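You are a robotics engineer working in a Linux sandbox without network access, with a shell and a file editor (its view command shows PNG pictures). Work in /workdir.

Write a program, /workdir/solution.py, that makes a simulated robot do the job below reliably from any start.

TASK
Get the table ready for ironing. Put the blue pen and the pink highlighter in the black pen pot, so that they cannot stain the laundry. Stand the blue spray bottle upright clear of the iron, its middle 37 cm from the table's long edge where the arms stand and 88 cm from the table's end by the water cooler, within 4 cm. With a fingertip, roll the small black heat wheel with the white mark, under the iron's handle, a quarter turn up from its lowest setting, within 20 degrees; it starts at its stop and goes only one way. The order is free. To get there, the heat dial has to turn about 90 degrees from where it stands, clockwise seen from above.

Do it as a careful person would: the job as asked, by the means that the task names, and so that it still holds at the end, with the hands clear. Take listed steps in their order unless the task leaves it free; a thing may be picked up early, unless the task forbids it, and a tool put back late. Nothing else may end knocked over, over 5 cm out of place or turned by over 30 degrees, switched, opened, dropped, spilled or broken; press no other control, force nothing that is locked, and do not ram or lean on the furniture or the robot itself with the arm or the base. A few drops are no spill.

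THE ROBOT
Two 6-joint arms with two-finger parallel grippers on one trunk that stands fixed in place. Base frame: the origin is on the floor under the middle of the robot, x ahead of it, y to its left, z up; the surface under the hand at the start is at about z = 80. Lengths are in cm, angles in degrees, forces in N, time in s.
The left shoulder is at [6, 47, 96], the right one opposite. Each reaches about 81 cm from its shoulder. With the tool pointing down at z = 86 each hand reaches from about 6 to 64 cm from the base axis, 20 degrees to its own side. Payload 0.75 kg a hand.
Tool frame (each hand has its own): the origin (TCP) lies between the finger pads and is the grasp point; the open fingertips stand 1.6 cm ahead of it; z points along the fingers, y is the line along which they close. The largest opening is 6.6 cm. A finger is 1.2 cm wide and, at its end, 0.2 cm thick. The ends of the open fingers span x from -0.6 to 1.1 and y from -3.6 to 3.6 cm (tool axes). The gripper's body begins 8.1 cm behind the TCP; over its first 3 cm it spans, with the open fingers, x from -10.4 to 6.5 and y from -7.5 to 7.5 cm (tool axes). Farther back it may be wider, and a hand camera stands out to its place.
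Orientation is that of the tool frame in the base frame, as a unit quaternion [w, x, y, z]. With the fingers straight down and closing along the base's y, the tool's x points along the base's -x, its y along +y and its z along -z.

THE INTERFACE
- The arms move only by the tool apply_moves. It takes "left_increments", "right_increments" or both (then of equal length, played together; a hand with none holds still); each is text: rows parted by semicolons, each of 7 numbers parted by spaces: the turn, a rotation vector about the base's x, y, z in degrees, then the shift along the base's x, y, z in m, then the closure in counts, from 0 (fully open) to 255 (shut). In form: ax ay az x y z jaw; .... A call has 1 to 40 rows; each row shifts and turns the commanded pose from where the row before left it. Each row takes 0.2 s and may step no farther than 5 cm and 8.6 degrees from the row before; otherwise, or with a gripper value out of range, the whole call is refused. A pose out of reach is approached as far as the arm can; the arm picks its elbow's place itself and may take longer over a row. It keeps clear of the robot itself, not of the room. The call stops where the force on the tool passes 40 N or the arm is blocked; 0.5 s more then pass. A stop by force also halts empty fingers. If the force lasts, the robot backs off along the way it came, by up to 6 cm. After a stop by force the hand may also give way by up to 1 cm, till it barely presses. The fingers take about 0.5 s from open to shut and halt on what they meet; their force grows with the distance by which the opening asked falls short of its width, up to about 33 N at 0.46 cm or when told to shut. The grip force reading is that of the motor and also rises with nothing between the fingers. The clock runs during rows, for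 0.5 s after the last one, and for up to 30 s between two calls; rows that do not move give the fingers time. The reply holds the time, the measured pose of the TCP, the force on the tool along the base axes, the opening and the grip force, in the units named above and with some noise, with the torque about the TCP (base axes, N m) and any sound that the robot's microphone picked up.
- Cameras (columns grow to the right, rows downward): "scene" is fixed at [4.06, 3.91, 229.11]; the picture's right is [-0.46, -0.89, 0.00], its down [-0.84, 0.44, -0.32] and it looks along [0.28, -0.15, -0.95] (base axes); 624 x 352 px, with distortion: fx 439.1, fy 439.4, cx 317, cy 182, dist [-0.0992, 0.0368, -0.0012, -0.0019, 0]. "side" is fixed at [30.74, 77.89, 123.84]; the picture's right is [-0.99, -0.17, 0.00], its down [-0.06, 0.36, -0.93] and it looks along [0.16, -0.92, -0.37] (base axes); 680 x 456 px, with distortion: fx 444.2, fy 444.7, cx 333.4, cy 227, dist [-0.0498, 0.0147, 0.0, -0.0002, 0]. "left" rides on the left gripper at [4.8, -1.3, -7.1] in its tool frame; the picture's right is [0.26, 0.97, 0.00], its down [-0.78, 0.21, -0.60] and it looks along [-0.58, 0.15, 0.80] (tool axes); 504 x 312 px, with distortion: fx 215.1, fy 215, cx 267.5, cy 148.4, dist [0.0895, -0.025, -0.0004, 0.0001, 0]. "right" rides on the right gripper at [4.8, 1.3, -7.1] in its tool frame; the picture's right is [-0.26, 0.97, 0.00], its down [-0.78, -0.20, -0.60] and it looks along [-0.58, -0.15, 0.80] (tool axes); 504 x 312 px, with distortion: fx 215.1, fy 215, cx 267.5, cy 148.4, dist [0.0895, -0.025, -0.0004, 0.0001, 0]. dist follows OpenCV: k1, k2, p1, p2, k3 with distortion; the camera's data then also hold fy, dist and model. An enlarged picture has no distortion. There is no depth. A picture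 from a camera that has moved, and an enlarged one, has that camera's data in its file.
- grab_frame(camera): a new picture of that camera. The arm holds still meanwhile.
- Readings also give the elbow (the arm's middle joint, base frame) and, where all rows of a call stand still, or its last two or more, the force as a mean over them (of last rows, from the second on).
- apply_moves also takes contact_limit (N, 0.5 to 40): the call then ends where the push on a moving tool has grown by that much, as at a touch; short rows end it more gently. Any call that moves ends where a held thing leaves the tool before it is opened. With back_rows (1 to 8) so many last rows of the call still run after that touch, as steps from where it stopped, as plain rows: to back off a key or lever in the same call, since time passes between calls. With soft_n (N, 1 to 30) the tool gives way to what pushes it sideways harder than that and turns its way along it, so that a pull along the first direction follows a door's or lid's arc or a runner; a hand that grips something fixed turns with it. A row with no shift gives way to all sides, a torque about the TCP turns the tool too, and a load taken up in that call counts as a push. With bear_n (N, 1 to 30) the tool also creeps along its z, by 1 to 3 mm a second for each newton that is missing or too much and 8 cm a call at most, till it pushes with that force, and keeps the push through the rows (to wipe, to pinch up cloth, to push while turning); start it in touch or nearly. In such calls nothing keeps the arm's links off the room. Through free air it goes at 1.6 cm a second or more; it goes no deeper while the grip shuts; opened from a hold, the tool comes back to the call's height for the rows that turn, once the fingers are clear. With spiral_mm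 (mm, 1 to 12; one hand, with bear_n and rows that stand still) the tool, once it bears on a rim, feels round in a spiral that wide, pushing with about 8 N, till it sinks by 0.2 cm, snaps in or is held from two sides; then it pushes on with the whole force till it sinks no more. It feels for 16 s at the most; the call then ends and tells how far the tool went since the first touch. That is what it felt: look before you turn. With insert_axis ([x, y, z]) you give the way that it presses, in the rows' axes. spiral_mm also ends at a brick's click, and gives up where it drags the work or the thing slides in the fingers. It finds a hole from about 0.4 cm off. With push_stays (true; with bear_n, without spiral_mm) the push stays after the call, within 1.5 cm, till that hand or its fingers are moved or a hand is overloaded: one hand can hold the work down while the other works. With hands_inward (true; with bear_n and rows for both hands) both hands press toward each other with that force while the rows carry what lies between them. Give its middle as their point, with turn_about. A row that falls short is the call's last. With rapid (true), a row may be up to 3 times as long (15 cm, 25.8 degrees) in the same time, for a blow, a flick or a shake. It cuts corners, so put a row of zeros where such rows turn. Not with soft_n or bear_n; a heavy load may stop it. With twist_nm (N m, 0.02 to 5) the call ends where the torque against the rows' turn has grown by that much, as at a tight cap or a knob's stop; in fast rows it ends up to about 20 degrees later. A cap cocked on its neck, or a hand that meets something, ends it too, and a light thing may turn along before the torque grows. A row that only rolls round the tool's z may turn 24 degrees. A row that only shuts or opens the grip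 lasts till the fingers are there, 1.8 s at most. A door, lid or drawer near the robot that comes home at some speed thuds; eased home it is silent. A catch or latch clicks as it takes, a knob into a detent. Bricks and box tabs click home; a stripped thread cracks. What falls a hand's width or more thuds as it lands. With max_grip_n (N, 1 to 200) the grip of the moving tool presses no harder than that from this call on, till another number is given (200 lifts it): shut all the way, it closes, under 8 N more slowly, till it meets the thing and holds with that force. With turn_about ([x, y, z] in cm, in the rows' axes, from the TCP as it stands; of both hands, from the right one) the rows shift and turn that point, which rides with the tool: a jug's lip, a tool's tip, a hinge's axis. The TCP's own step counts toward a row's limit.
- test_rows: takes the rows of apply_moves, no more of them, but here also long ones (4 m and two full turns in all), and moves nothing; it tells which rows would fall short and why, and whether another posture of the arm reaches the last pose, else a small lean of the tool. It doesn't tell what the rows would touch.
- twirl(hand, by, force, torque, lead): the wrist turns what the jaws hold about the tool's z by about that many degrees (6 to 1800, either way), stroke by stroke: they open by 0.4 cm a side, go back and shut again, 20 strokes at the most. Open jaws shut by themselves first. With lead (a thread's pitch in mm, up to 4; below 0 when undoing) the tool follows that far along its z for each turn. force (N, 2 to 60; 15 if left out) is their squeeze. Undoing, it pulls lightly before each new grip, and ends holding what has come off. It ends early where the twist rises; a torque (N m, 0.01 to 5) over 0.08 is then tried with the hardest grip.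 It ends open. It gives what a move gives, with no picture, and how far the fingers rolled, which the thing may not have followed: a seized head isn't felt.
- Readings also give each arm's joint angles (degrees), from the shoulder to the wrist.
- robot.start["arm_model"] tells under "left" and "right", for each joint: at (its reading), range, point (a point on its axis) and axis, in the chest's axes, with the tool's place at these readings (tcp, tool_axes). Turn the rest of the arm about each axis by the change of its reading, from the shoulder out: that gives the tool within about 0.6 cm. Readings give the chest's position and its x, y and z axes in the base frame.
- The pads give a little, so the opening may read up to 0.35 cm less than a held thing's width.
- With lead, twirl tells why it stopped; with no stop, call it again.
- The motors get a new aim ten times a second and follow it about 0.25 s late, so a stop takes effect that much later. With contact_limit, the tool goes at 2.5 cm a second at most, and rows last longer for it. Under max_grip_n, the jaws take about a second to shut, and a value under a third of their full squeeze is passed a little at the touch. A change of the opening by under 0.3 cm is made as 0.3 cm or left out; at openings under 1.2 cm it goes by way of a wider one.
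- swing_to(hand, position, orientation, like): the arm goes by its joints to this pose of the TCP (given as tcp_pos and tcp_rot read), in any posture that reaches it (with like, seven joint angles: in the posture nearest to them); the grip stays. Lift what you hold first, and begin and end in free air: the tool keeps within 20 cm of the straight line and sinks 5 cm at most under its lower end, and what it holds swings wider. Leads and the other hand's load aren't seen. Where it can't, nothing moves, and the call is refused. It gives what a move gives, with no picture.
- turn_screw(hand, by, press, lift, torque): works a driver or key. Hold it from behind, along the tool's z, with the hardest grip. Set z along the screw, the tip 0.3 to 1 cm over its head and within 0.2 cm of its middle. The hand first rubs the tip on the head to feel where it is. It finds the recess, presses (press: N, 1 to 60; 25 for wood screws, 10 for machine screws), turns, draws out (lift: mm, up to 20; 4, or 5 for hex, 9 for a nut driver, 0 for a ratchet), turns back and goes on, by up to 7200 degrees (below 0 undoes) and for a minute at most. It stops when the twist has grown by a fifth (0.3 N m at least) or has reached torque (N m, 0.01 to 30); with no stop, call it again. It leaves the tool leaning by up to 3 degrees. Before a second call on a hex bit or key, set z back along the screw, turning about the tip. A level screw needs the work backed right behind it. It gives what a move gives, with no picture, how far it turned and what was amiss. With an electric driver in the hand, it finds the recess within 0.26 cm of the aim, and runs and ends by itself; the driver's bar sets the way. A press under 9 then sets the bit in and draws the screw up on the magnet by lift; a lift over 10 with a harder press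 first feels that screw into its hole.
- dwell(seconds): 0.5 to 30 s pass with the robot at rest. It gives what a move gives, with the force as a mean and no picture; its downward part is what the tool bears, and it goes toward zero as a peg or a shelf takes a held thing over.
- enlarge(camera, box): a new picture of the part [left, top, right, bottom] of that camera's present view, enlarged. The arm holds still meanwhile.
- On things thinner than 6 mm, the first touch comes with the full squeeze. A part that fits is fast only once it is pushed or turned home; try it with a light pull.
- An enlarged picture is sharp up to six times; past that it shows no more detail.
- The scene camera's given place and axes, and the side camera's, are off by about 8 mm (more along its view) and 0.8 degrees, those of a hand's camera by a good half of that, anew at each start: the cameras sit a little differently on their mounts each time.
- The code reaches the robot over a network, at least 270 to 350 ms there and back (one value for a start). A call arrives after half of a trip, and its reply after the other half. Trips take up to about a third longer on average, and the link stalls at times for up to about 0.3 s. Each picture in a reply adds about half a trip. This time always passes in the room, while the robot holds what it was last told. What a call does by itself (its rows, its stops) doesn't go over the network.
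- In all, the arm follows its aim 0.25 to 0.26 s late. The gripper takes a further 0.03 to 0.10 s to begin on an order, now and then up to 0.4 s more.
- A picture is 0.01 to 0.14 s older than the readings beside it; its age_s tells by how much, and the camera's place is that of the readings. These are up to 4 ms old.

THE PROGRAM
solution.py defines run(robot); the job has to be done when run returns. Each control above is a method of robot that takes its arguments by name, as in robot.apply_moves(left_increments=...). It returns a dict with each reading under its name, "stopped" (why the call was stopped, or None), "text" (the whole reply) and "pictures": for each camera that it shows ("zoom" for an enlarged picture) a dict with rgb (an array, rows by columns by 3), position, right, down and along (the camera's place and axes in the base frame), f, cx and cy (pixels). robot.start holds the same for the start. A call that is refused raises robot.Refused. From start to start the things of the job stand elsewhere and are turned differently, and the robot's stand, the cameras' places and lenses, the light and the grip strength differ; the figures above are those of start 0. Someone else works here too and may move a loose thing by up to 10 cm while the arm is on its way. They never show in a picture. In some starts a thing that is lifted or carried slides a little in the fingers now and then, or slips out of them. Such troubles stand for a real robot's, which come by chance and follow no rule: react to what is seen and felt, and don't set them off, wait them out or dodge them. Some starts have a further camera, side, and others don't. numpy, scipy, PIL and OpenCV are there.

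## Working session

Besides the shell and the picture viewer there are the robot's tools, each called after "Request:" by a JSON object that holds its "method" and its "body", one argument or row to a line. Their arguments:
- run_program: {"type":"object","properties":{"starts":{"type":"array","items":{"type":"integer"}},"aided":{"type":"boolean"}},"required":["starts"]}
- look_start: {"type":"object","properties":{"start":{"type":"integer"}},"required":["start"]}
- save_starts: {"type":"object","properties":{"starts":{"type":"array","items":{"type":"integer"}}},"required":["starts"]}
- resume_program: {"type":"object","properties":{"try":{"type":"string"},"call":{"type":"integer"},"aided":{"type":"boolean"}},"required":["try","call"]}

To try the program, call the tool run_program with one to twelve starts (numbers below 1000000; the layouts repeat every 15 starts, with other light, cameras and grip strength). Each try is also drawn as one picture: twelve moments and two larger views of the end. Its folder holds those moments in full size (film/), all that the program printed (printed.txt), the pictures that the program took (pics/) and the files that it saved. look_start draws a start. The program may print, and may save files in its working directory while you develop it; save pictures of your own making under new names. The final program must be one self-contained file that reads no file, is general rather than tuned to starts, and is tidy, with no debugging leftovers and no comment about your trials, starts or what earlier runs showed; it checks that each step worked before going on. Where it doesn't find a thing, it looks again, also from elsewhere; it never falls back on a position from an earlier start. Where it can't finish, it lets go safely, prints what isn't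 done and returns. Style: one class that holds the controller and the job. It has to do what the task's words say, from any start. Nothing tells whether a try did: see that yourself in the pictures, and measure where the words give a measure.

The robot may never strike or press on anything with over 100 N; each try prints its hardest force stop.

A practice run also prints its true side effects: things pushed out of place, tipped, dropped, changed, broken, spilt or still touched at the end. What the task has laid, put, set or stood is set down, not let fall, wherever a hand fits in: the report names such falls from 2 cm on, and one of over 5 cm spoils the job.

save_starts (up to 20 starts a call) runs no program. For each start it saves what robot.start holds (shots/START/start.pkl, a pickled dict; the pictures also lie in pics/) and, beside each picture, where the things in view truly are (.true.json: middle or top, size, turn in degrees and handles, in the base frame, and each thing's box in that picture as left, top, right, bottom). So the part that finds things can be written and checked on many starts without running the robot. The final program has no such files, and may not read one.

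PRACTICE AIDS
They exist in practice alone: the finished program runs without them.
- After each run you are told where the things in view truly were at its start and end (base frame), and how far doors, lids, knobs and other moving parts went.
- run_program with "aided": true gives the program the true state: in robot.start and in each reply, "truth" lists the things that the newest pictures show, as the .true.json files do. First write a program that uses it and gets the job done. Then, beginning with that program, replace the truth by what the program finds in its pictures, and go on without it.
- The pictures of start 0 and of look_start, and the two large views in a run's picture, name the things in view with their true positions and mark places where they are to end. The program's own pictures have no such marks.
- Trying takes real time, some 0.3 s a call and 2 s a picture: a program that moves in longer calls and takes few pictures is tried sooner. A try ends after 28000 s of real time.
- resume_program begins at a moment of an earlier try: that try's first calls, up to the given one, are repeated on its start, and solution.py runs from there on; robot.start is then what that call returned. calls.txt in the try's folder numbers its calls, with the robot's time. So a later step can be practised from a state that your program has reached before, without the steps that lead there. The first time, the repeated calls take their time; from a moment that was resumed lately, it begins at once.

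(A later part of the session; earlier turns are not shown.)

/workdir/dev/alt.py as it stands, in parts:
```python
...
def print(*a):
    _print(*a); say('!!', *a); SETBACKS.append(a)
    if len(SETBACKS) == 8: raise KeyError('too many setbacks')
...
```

Request:
{"method": "run_program", "body": {
  "starts": [40005,40006,40007,40008,40009,40010,40011,40012,40013,40014,40015,40016]
}}

```text
start 40005: the program ran to its end; ended at 502 s after 251 calls; force stops 0; side effects: none; picture: runs/037_start40005/film.png
truly, at the start (base frame, cm): heat dial middle [69.0, -21.0, 86.3], turned to 0.0 degrees (shut 0.0, open 210.0); pen middle [40.1, 27.9, 80.5], turned -149.0 degrees; pen pot middle [44.5, 16.5, 84.9], turned 171.0 degrees; highlighter middle [44.7, -4.3, 80.8], turned 91.0 degrees; blue spray bottle middle [51.0, -5.0, 86.9], turned -90.0 degrees; packing table top [84.0, 17.0, 80.0], turned -90.0 degrees; trigger middle [51.0, -1.5, 94.3], turned to -0.0 degrees (shut 0.0, open 20.0); spray head middle [51.0, -3.9, 89.5], turned -90.0 degrees; strip of tape middle [36.5, -79.8, 80.0], turned -90.0 degrees; strip of tape middle [42.5, -79.8, 80.0], turned -90.0 degrees; strip of tape middle [48.5, -79.8, 80.0], turned -90.0 degrees
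truly, at the end (base frame, cm): heat dial middle [69.0, -21.0, 86.3], turned to 88.3 degrees (shut 0.0, open 210.0); pen middle [45.1, 17.6, 86.4], turned 176.0 degrees; pen pot middle [44.5, 16.5, 84.9], turned 171.0 degrees; highlighter middle [46.1, 16.0, 86.4], turned -174.0 degrees; blue spray bottle middle [60.0, 25.7, 86.9], turned -50.0 degrees; packing table top [84.0, 17.0, 80.0], turned -90.0 degrees; strip of tape middle [36.5, -79.8, 80.0], turned -90.0 degrees; strip of tape middle [42.5, -79.8, 80.0], turned -90.0 degrees; strip of tape middle [48.5, -79.8, 80.0], turned -90.0 degrees
truly, parts that move: heat dial turns from 0 (shut) to 210 (open) degrees: 0 at the start, 0 to 88.3 on the way, 88.3 at the end; trigger turns from 0 (shut) to 20 (open) degrees: -0 at the start, -0 to -0 on the way, -0 at the end
The table is ready for ironing.

start 40006: the program ran to its end; ended at 517 s after 249 calls; force stops 0; side effects: none; picture: runs/037_start40006/film.png
truly, at the start (base frame, cm): heat dial middle [69.0, -31.0, 86.3], turned to 0.0 degrees (shut 0.0, open 210.0); pen middle [38.6, 15.6, 80.5], turned -73.0 degrees; pen pot middle [46.0, -3.5, 84.9], turned 37.0 degrees; highlighter middle [33.5, -22.8, 80.8], turned 52.0 degrees; blue spray bottle middle [51.0, -15.0, 86.9], turned -90.0 degrees; packing table top [84.0, 7.0, 80.0], turned -90.0 degrees; strip of tape middle [36.5, -89.8, 80.0], turned -90.0 degrees; trigger middle [51.0, -11.5, 94.3], turned to -0.0 degrees (shut 0.0, open 20.0); strip of tape middle [42.5, -89.8, 80.0], turned -90.0 degrees; spray head middle [51.0, -13.9, 89.5], turned -90.0 degrees; strip of tape middle [48.5, -89.8, 80.0], turned -90.0 degrees
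truly, at the end (base frame, cm): heat dial middle [69.0, -31.0, 86.3], turned to 91.4 degrees (shut 0.0, open 210.0); pen middle [44.6, -3.8, 87.1], turned 100.0 degrees; pen pot middle [45.9, -3.5, 84.9], turned 39.0 degrees; highlighter middle [46.4, -4.4, 86.0], turned 51.0 degrees; blue spray bottle middle [60.6, 17.8, 86.9], turned -23.0 degrees; packing table top [84.0, 7.0, 80.0], turned -90.0 degrees; strip of tape middle [36.5, -89.8, 80.0], turned -90.0 degrees
truly, parts that move: heat dial turns from 0 (shut) to 210 (open) degrees: 0 at the start, 0 to 91.4 on the way, 91.4 at the end; trigger turns from 0 (shut) to 20 (open) degrees: -0 at the start, -0 to -0 on the way, -0 at the end
The table is ready for ironing.

start 40007: the program ran to its end; ended at 553 s after 301 calls; force stops 0; side effects: none; picture: runs/037_start40007/film.png
truly, at the start (base frame, cm): heat dial middle [69.0, -21.0, 86.3], turned to 0.0 degrees (shut 0.0, open 210.0); pen middle [48.3, 34.1, 80.5], turned 100.0 degrees; pen pot middle [42.4, 8.4, 84.9], turned 173.0 degrees; highlighter middle [31.9, -21.3, 80.8], turned -103.0 degrees; blue spray bottle middle [51.0, -5.0, 86.9], turned -90.0 degrees; packing table top [84.0, 17.0, 80.0], turned -90.0 degrees; strip of tape middle [36.5, -79.8, 80.0], turned -90.0 degrees; trigger middle [51.0, -1.5, 94.3], turned to -0.0 degrees (shut 0.0, open 20.0); spray head middle [51.0, -3.9, 89.5], turned -90.0 degrees; strip of tape middle [42.5, -79.8, 80.0], turned -90.0 degrees; strip of tape middle [48.5, -79.8, 80.0], turned -90.0 degrees; creased handkerchief middle [65.8, -61.3, 80.1], its own corners [[51.8, -48.6, 80.1], [52.7, -73.4, 80.2], [78.2, -73.1, 80.1], [77.3, -48.2, 80.1]], 100%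 lying open
truly, at the end (base frame, cm): heat dial middle [69.0, -21.1, 86.3], turned to 82.4 degrees (shut 0.0, open 210.0); pen middle [42.6, 7.6, 86.3], turned -30.0 degrees; pen pot middle [42.3, 8.5, 84.9], turned 173.0 degrees; highlighter middle [43.3, 9.6, 86.4], turned 60.0 degrees; blue spray bottle middle [60.7, 27.3, 86.9], turned -49.0 degrees; packing table top [84.0, 17.0, 80.0], turned -90.0 degrees; strip of tape middle [36.5, -79.8, 80.0], turned -90.0 degrees; strip of tape middle [42.5, -79.8, 80.0], turned -90.0 degrees; strip of tape middle [48.5, -79.8, 80.0], turned -90.0 degrees
truly, parts that move: heat dial turns from 0 (shut) to 210 (open) degrees: 0 at the start, 0 to 82.4 on the way, 82.4 at the end; trigger turns from 0 (shut) to 20 (open) degrees: -0 at the start, -0 to -0 on the way, -0 at the end
Setback: something has been moved
The table is ready for ironing.

start 40008: the program ran to its end; ended at 490 s after 254 calls; force stops 0; side effects: none; picture: runs/037_start40008/film.png
truly, at the start (base frame, cm): heat dial middle [69.0, -21.0, 86.3], turned to 0.0 degrees (shut 0.0, open 210.0); pen middle [48.5, 29.4, 80.5], turned 97.0 degrees; pen pot middle [45.2, 15.0, 84.9], turned -173.0 degrees; highlighter middle [42.8, -30.4, 80.8], turned 5.0 degrees; blue spray bottle middle [51.0, -5.0, 86.9], turned -90.0 degrees; packing table top [84.0, 17.0, 80.0], turned -90.0 degrees; trigger middle [51.0, -1.5, 94.3], turned to -0.0 degrees (shut 0.0, open 20.0); spray head middle [51.0, -3.9, 89.5], turned -90.0 degrees; strip of tape middle [36.5, -79.8, 80.0], turned -90.0 degrees; strip of tape middle [42.5, -79.8, 80.0], turned -90.0 degrees; strip of tape middle [48.5, -79.8, 80.0], turned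 -90.0 degrees
truly, at the end (base frame, cm): heat dial middle [69.0, -21.0, 86.3], turned to 83.9 degrees (shut 0.0, open 210.0); pen middle [46.0, 15.4, 86.3], turned -11.0 degrees; pen pot middle [45.2, 15.0, 84.9], turned -173.0 degrees; highlighter middle [46.6, 13.9, 86.4], turned -3.0 degrees; blue spray bottle middle [60.0, 26.0, 86.9], turned -40.0 degrees; packing table top [84.0, 17.0, 80.0], turned -90.0 degrees; strip of tape middle [36.5, -79.8, 80.0], turned -90.0 degrees; strip of tape middle [42.5, -79.8, 80.0], turned -90.0 degrees; strip of tape middle [48.5, -79.8, 80.0], turned -90.0 degrees
truly, parts that move: heat dial turns from 0 (shut) to 210 (open) degrees: 0 at the start, 0 to 83.9 on the way, 83.9 at the end; trigger turns from 0 (shut) to 20 (open) degrees: -0 at the start, -0 to -0 on the way, -0 at the end
The table is ready for ironing.

start 40009: the program ran to its end; ended at 469 s after 242 calls; force stops 0; side effects: none; picture: runs/037_start40009/film.png
truly, at the start (base frame, cm): heat dial middle [69.0, -21.0, 86.3], turned to 0.0 degrees (shut 0.0, open 210.0); pen middle [33.5, 23.2, 80.5], turned 124.0 degrees; pen pot middle [43.5, 7.8, 84.9], turned 118.0 degrees; highlighter middle [36.4, -15.0, 80.8], turned 23.0 degrees; blue spray bottle middle [51.0, -5.0, 86.9], turned -90.0 degrees; packing table top [84.0, 17.0, 80.0], turned -90.0 degrees; strip of tape middle [36.5, -79.8, 80.0], turned -90.0 degrees; strip of tape middle [42.5, -79.8, 80.0], turned -90.0 degrees; trigger middle [51.0, -1.5, 94.3], turned to -0.0 degrees (shut 0.0, open 20.0); spray head middle [51.0, -3.9, 89.5], turned -90.0 degrees; strip of tape middle [48.5, -79.8, 80.0], turned -90.0 degrees
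truly, at the end (base frame, cm): heat dial middle [69.0, -21.0, 86.3], turned to 84.5 degrees (shut 0.0, open 210.0); pen middle [43.0, 7.3, 86.3], turned -178.0 degrees; pen pot middle [43.5, 7.8, 84.9], turned 118.0 degrees; highlighter middle [44.3, 9.3, 86.4], turned -125.0 degrees; blue spray bottle middle [61.0, 26.3, 86.9], turned -49.0 degrees; packing table top [84.0, 17.0, 80.0], turned -90.0 degrees; strip of tape middle [36.5, -79.8, 80.0], turned -90.0 degrees; strip of tape middle [42.5, -79.8, 80.0], turned -90.0 degrees; strip of tape middle [48.5, -79.8, 80.0], turned -90.0 degrees
truly, parts that move: heat dial turns from 0 (shut) to 210 (open) degrees: 0 at the start, 0 to 84.5 on the way, 84.5 at the end; trigger turns from 0 (shut) to 20 (open) degrees: -0 at the start, -0 to -0 on the way, -0 at the end
The table is ready for ironing.

start 40010: the program ran to its end; ended at 560 s after 263 calls; force stops 0; side effects: none; picture: runs/037_start40010/film.png
truly, at the start (base frame, cm): heat dial middle [74.0, -26.0, 86.3], turned to 0.0 degrees (shut 0.0, open 210.0); pen middle [37.7, 16.8, 80.5], turned 22.0 degrees; pen pot middle [48.1, 4.1, 84.9], turned -78.0 degrees; highlighter middle [40.7, -25.3, 80.8], turned 51.0 degrees; blue spray bottle middle [56.0, -10.0, 86.9], turned -90.0 degrees; packing table top [89.0, 12.0, 80.0], turned -90.0 degrees; spray head middle [56.0, -8.9, 89.5], turned -90.0 degrees; trigger middle [56.0, -6.5, 94.3], turned to -0.0 degrees (shut 0.0, open 20.0)
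truly, at the end (base frame, cm): heat dial middle [74.0, -26.0, 86.3], turned to 89.9 degrees (shut 0.0, open 210.0); pen middle [48.6, 3.7, 86.2], turned 141.0 degrees; pen pot middle [48.1, 4.1, 84.9], turned -77.0 degrees; highlighter middle [49.4, 5.0, 86.4], turned 53.0 degrees; blue spray bottle middle [65.6, 22.3, 86.9], turned -23.0 degrees; packing table top [89.0, 12.0, 80.0], turned -90.0 degrees; strip of tape middle [41.5, -84.8, 80.0], turned -90.0 degrees; strip of tape middle [47.5, -84.8, 80.0], turned -90.0 degrees
truly, parts that move: heat dial turns from 0 (shut) to 210 (open) degrees: 0 at the start, 0 to 89.9 on the way, 89.9 at the end; trigger turns from 0 (shut) to 20 (open) degrees: -0 at the start, -0 to -0 on the way, -0 at the end
Setback: the bottle slipped out of the fingers
The table is ready for ironing.

start 40011: the program ran to its end; ended at 531 s after 271 calls; force stops 0; side effects: none; picture: runs/037_start40011/film.png
truly, at the start (base frame, cm): heat dial middle [74.0, -21.0, 86.3], turned to 0.0 degrees (shut 0.0, open 210.0); pen middle [42.1, 24.8, 80.5], turned -168.0 degrees; pen pot middle [42.8, 14.1, 84.9], turned 65.0 degrees; highlighter middle [41.6, -9.4, 80.8], turned 13.0 degrees; blue spray bottle middle [56.0, -5.0, 86.9], turned -90.0 degrees; packing table top [89.0, 17.0, 80.0], turned -90.0 degrees; strip of tape middle [41.5, -79.8, 80.0], turned -90.0 degrees; strip of tape middle [47.5, -79.8, 80.0], turned -90.0 degrees; strip of tape middle [53.5, -79.8, 80.0], turned -90.0 degrees; trigger middle [56.0, -1.5, 94.3], turned to -0.0 degrees (shut 0.0, open 20.0); spray head middle [56.0, -3.9, 89.5], turned -90.0 degrees
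truly, at the end (base frame, cm): heat dial middle [74.0, -21.0, 86.3], turned to 83.1 degrees (shut 0.0, open 210.0); pen middle [43.3, 13.5, 86.3], turned -55.0 degrees; pen pot middle [43.0, 14.0, 84.9], turned 62.0 degrees; highlighter middle [44.7, 13.2, 86.4], turned 141.0 degrees; blue spray bottle middle [65.3, 27.1, 86.9], turned -38.0 degrees; packing table top [89.0, 17.0, 80.0], turned -90.0 degrees; strip of tape middle [41.5, -79.8, 80.0], turned -90.0 degrees; strip of tape middle [47.5, -79.8, 80.0], turned -90.0 degrees
truly, parts that move: heat dial turns from 0 (shut) to 210 (open) degrees: 0 at the start, 0 to 83.8 on the way, 83.1 at the end; trigger turns from 0 (shut) to 20 (open) degrees: -0 at the start, -0 to -0 on the way, -0 at the end
Setback: the highlighter slipped out of the fingers
The table is ready for ironing.

start 40012: the program ran to its end; ended at 564 s after 291 calls; force stops 0; side effects: none; picture: runs/037_start40012/film.png
truly, at the start (base frame, cm): heat dial middle [69.0, -31.0, 86.3], turned to 0.0 degrees (shut 0.0, open 210.0); pen middle [37.8, 14.4, 80.5], turned -5.0 degrees; pen pot middle [44.2, -3.4, 84.9], turned -83.0 degrees; highlighter middle [53.3, -31.8, 80.8], turned 97.0 degrees; blue spray bottle middle [51.0, -15.0, 86.9], turned -90.0 degrees; packing table top [84.0, 7.0, 80.0], turned -90.0 degrees; trigger middle [51.0, -11.5, 94.3], turned to -0.0 degrees (shut 0.0, open 20.0); spray head middle [51.0, -13.9, 89.5], turned -90.0 degrees; strip of tape middle [36.5, -89.8, 80.0], turned -90.0 degrees; strip of tape middle [42.5, -89.8, 80.0], turned -90.0 degrees
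truly, at the end (base frame, cm): heat dial middle [69.0, -31.0, 86.3], turned to 89.4 degrees (shut 0.0, open 210.0); pen middle [44.6, -3.7, 86.3], turned 171.0 degrees; pen pot middle [44.2, -3.4, 84.9], turned -83.0 degrees; highlighter middle [45.0, -2.3, 86.3], turned 78.0 degrees; blue spray bottle middle [61.2, 17.5, 86.9], turned -23.0 degrees; packing table top [84.0, 7.0, 80.0], turned -90.0 degrees; strip of tape middle [36.5, -89.8, 80.0], turned -90.0 degrees; strip of tape middle [42.5, -89.8, 80.0], turned -90.0 degrees
truly, parts that move: heat dial turns from 0 (shut) to 210 (open) degrees: 0 at the start, 0 to 89.4 on the way, 89.4 at the end; trigger turns from 0 (shut) to 20 (open) degrees: -0 at the start, -0 to -0 on the way, -0 at the end
Setback: the pen slipped out of the fingers
The table is ready for ironing.

start 40013: the program ran to its end; ended at 490 s after 233 calls; force stops 0; side effects: none; picture: runs/037_start40013/film.png
truly, at the start (base frame, cm): heat dial middle [69.0, -21.0, 86.3], turned to 0.0 degrees (shut 0.0, open 210.0); pen middle [49.9, 32.4, 80.5], turned -43.0 degrees; pen pot middle [40.9, 12.8, 84.9], turned -137.0 degrees; highlighter middle [42.5, -32.4, 80.8], turned -176.0 degrees; blue spray bottle middle [51.0, -5.0, 86.9], turned -90.0 degrees; packing table top [84.0, 17.0, 80.0], turned -90.0 degrees; trigger middle [51.0, -1.5, 94.3], turned to -0.0 degrees (shut 0.0, open 20.0); spray head middle [51.0, -3.9, 89.5], turned -90.0 degrees; strip of tape middle [36.5, -79.8, 80.0], turned -90.0 degrees; strip of tape middle [42.5, -79.8, 80.0], turned -90.0 degrees; strip of tape middle [48.5, -79.8, 80.0], turned -90.0 degrees
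truly, at the end (base frame, cm): heat dial middle [69.0, -21.0, 86.3], turned to 81.8 degrees (shut 0.0, open 210.0); pen middle [41.1, 12.5, 86.3], turned 102.0 degrees; pen pot middle [40.7, 12.9, 84.9], turned -136.0 degrees; highlighter middle [38.2, 12.9, 86.5], turned 47.0 degrees; blue spray bottle middle [60.3, 27.6, 86.9], turned -39.0 degrees; packing table top [84.0, 17.0, 80.0], turned -90.0 degrees; strip of tape middle [36.5, -79.8, 80.0], turned -90.0 degrees; strip of tape middle [42.5, -79.8, 80.0], turned -90.0 degrees; strip of tape middle [48.5, -79.8, 80.0], turned -90.0 degrees
truly, parts that move: heat dial turns from 0 (shut) to 210 (open) degrees: 0 at the start, 0 to 81.8 on the way, 81.8 at the end; trigger turns from 0 (shut) to 20 (open) degrees: -0 at the start, -0 to -0 on the way, -0 at the end
Setback: the highlighter slipped out of the fingers
The table is ready for ironing.

start 40014: the program ran to its end; ended at 548 s after 278 calls; force stops 0; side effects: none; picture: runs/037_start40014/film.png
truly, at the start (base frame, cm): heat dial middle [74.0, -21.0, 86.3], turned to 0.0 degrees (shut 0.0, open 210.0); pen middle [47.2, 36.9, 80.5], turned 42.0 degrees; pen pot middle [46.6, 2.4, 84.9], turned 5.0 degrees; highlighter middle [41.7, -26.9, 80.8], turned -30.0 degrees; blue spray bottle middle [56.0, -5.0, 86.9], turned -90.0 degrees; packing table top [89.0, 17.0, 80.0], turned -90.0 degrees; trigger middle [56.0, -1.5, 94.3], turned to -0.0 degrees (shut 0.0, open 20.0); spray head middle [56.0, -3.9, 89.5], turned -90.0 degrees; strip of tape middle [41.5, -79.8, 80.0], turned -90.0 degrees; strip of tape middle [47.5, -79.8, 80.0], turned -90.0 degrees; strip of tape middle [53.5, -79.8, 80.0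], turned -90.0 degrees
truly, at the end (base frame, cm): heat dial middle [74.0, -21.0, 86.3], turned to 89.6 degrees (shut 0.0, open 210.0); pen middle [46.6, 1.5, 86.2], turned 138.0 degrees; pen pot middle [46.6, 2.4, 84.9], turned 5.0 degrees; highlighter middle [48.4, 1.7, 86.5], turned -35.0 degrees; blue spray bottle middle [65.6, 27.4, 86.9], turned -39.0 degrees; packing table top [89.0, 17.0, 80.0], turned -90.0 degrees; strip of tape middle [41.5, -79.8, 80.0], turned -90.0 degrees; strip of tape middle [47.5, -79.8, 80.0], turned -90.0 degrees
truly, parts that move: heat dial turns from 0 (shut) to 210 (open) degrees: 0 at the start, 0 to 89.6 on the way, 89.6 at the end; trigger turns from 0 (shut) to 20 (open) degrees: -0 at the start, -0 to -0 on the way, -0 at the end
Setback: the bottle slipped out of the fingers
Setback: the pen is no longer where it was seen
Setback: the pen slipped out of the fingers
The table is ready for ironing.

start 40015: the program ran to its end; ended at 476 s after 239 calls; force stops 0; side effects: none; picture: runs/037_start40015/film.png
truly, at the start (base frame, cm): heat dial middle [69.0, -16.0, 86.3], turned to 0.0 degrees (shut 0.0, open 210.0); pen middle [41.4, 21.9, 80.5], turned -171.0 degrees; pen pot middle [40.6, 5.6, 84.9], turned 172.0 degrees; highlighter middle [41.1, -22.3, 80.8], turned 35.0 degrees; blue spray bottle middle [51.0, 0.0, 86.9], turned -90.0 degrees; packing table top [84.0, 22.0, 80.0], turned -90.0 degrees; trigger middle [51.0, 3.5, 94.3], turned to -0.0 degrees (shut 0.0, open 20.0); spray head middle [51.0, 1.1, 89.5], turned -90.0 degrees
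truly, at the end (base frame, cm): heat dial middle [69.0, -16.0, 86.3], turned to 84.9 degrees (shut 0.0, open 210.0); pen middle [40.6, 4.9, 86.4], turned -45.0 degrees; pen pot middle [40.6, 5.6, 84.9], turned 172.0 degrees; highlighter middle [41.1, 6.5, 86.2], turned 94.0 degrees; blue spray bottle middle [61.0, 31.4, 86.9], turned -48.0 degrees; packing table top [84.0, 22.0, 80.0], turned -90.0 degrees; strip of tape middle [36.5, -74.8, 80.0], turned -90.0 degrees; strip of tape middle [42.5, -74.8, 80.0], turned -90.0 degrees; strip of tape middle [48.5, -74.8, 80.0], turned -90.0 degrees
truly, parts that move: heat dial turns from 0 (shut) to 210 (open) degrees: 0 at the start, 0 to 84.9 on the way, 84.9 at the end; trigger turns from 0 (shut) to 20 (open) degrees: -0 at the start, -0 to -0 on the way, -0 at the end
The table is ready for ironing.

start 40016: the program ran to its end; ended at 437 s after 221 calls; force stops 0; side effects: none; picture: runs/037_start40016/film.png
truly, at the start (base frame, cm): heat dial middle [69.0, -26.0, 86.3], turned to 0.0 degrees (shut 0.0, open 210.0); pen middle [44.6, 19.0, 80.5], turned -6.0 degrees; pen pot middle [48.6, 9.2, 84.9], turned 148.0 degrees; highlighter middle [34.0, -20.4, 80.8], turned 111.0 degrees; blue spray bottle middle [51.0, -10.0, 86.9], turned -90.0 degrees; packing table top [84.0, 12.0, 80.0], turned -90.0 degrees; trigger middle [51.0, -6.5, 94.3], turned to -0.0 degrees (shut 0.0, open 20.0); spray head middle [51.0, -8.9, 89.5], turned -90.0 degrees; strip of tape middle [36.5, -84.8, 80.0], turned -90.0 degrees; strip of tape middle [42.5, -84.8, 80.0], turned -90.0 degrees; strip of tape middle [48.5, -84.8, 80.0], turned -90.0 degrees
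truly, at the end (base frame, cm): heat dial middle [69.0, -26.0, 86.3], turned to 90.5 degrees (shut 0.0, open 210.0); pen middle [49.0, 8.7, 86.2], turned 145.0 degrees; pen pot middle [48.7, 9.1, 84.9], turned 147.0 degrees; highlighter middle [50.6, 9.3, 86.5], turned 9.0 degrees; blue spray bottle middle [60.7, 21.9, 86.9], turned -50.0 degrees; packing table top [84.0, 12.0, 80.0], turned -90.0 degrees; strip of tape middle [36.5, -84.8, 80.0], turned -90.0 degrees; strip of tape middle [42.5, -84.8, 80.0], turned -90.0 degrees; strip of tape middle [48.5, -84.8, 80.0], turned -90.0 degrees
truly, parts that move: heat dial turns from 0 (shut) to 210 (open) degrees: 0 at the start, 0 to 90.5 on the way, 90.5 at the end; trigger turns from 0 (shut) to 20 (open) degrees: -0 at the start, -0 to -0 on the way, -0 at the end
The table is ready for ironing.
```

```bash
cd /workdir; python - <<'EOF'
import numpy as np
# start: bottle start, bottle end, pot, pen, highlighter, wheel (from the run's report)
R={40005:((51,-5),(60.0,25.7),(44.5,16.5),(45.1,17.6),(46.1,16.0),88.3),40006:((51,-15),(60.6,17.8),(45.9,-3.5),(44.6,-3.8),(46.4,-4.4),91.4),
40007:((51,-5),(60.7,27.3),(42.3,8.5),(42.6,7.6),(43.3,9.6),82.4),40008:((51,-5),(60,26),(45.2,15),(46,15.4),(46.6,13.9),83.9),
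40009:((51,-5),(61,26.3),(43.5,7.8),(43,7.3),(44.3,9.3),84.5),40010:((56,-10),(65.6,22.3),(48.1,4.1),(48.6,3.7),(49.4,5),89.9),
40011:((56,-5),(65.3,27.1),(43,14),(43.3,13.5),(44.7,13.2),83.1),40012:((51,-15),(61.2,17.5),(44.2,-3.4),(44.6,-3.7),(45,-2.3),89.4),
40013:((51,-5),(60.3,27.6),(40.7,12.9),(41.1,12.5),(38.2,12.9),81.8),40014:((56,-5),(65.6,27.4),(46.6,2.4),(46.6,1.5),(48.4,1.7),89.6),
40015:((51,0),(61,31.4),(40.6,5.6),(40.6,4.9),(41.1,6.5),84.9),40016:((51,-10),(60.7,21.9),(48.7,9.1),(49,8.7),(50.6,9.3),90.5)}
d=lambda a,b:np.linalg.norm(np.subtract(a,b))
for s,(b0,b1,p,a,h,w) in R.items(): print(s,'bottle off %.1f'%d(np.add(b0,(9,32)),b1),'pen %.1f hl %.1f from pot axis'%(d(p,a),d(p,h)),'wheel',w)
import cv2
ims=[cv2.imread(f'runs/037_start{s}/film.png') for s in (40006,40013)]
cv2.imwrite('v/a.png',np.hstack([cv2.resize(i[-400:,:640],None,fx=1.2,fy=1.2) for i in ims]))
EOF
for s in 40006 40013; do ls runs/037_start$s/pics/*.png | tail -5; done
```

```text
40005 bottle off 1.3 pen 1.3 hl 1.7 from pot axis wheel 88.3
40006 bottle off 1.0 pen 1.3 hl 1.0 from pot axis wheel 91.4
40007 bottle off 0.8 pen 0.9 hl 1.5 from pot axis wheel 82.4
40008 bottle off 1.0 pen 0.9 hl 1.8 from pot axis wheel 83.9
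40009 bottle off 1.2 pen 0.7 hl 1.7 from pot axis wheel 84.5
40010 bottle off 0.7 pen 0.6 hl 1.6 from pot axis wheel 89.9
40011 bottle off 0.3 pen 0.6 hl 1.9 from pot axis wheel 83.1
40012 bottle off 1.3 pen 0.5 hl 1.4 from pot axis wheel 89.4
40013 bottle off 0.7 pen 0.6 hl 2.5 from pot axis wheel 81.8
40014 bottle off 0.7 pen 0.9 hl 1.9 from pot axis wheel 89.6
40015 bottle off 1.2 pen 0.7 hl 1.0 from pot axis wheel 84.9
40016 bottle off 0.7 pen 0.5 hl 1.9 from pot axis wheel 90.5
runs/037_start40006/pics/271_zoom.png
runs/037_start40006/pics/272_zoom.png
runs/037_start40006/pics/273_zoom.png
runs/037_start40006/pics/274_zoom.png
runs/037_start40006/pics/275_zoom.png
runs/037_start40013/pics/256_zoom.png
runs/037_start40013/pics/257_zoom.png
runs/037_start40013/pics/258_zoom.png
runs/037_start40013/pics/259_zoom.png
runs/037_start40013/pics/260_zoom.png
```

View /workdir/v/a.png

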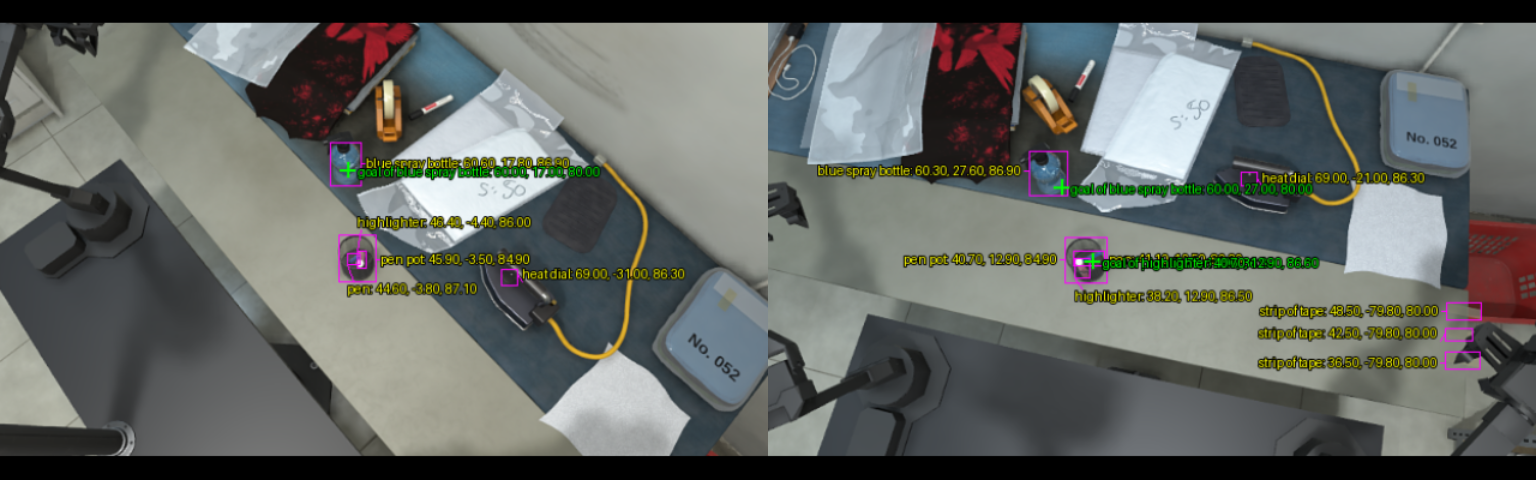

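```bash
cd /workdir && cmp solution.py final_036.py && echo identical && python3 -m py_compile solution.py && wc -l solution.py && grep -nE "truth|open\(|pickle|imwrite|np\.load|np\.save" solution.py | head; grep -n "^class \|^def " solution.py
```

```text
identical
1370 solution.py
64:def pose(rotation, position):
70:def turn(vector):
75:def apply(matrix, points):
79:def shifted(matrix, shift):
83:def spin_between(start, end):
88:def between(start, end, share):
92:def unit(vector):
96:def level(heading):
101:def heading_of(vector):
105:def wrap(angle):
109:def aim(heading, pitch, roll=0.0):
114:def box(x, y, z):
119:def drum(*rings):
125:def rod(start, end, radius, height):
130:def skin(solids):
136:def gripper(opening):
146:def tints(colours):
194:def solids_of(name):
198:def in_pot(place):
203:def cost_of(option):
207:def ranked(options):
212:class Setback(Exception):
216:class IroningJob:
1369:def run(robot):
```

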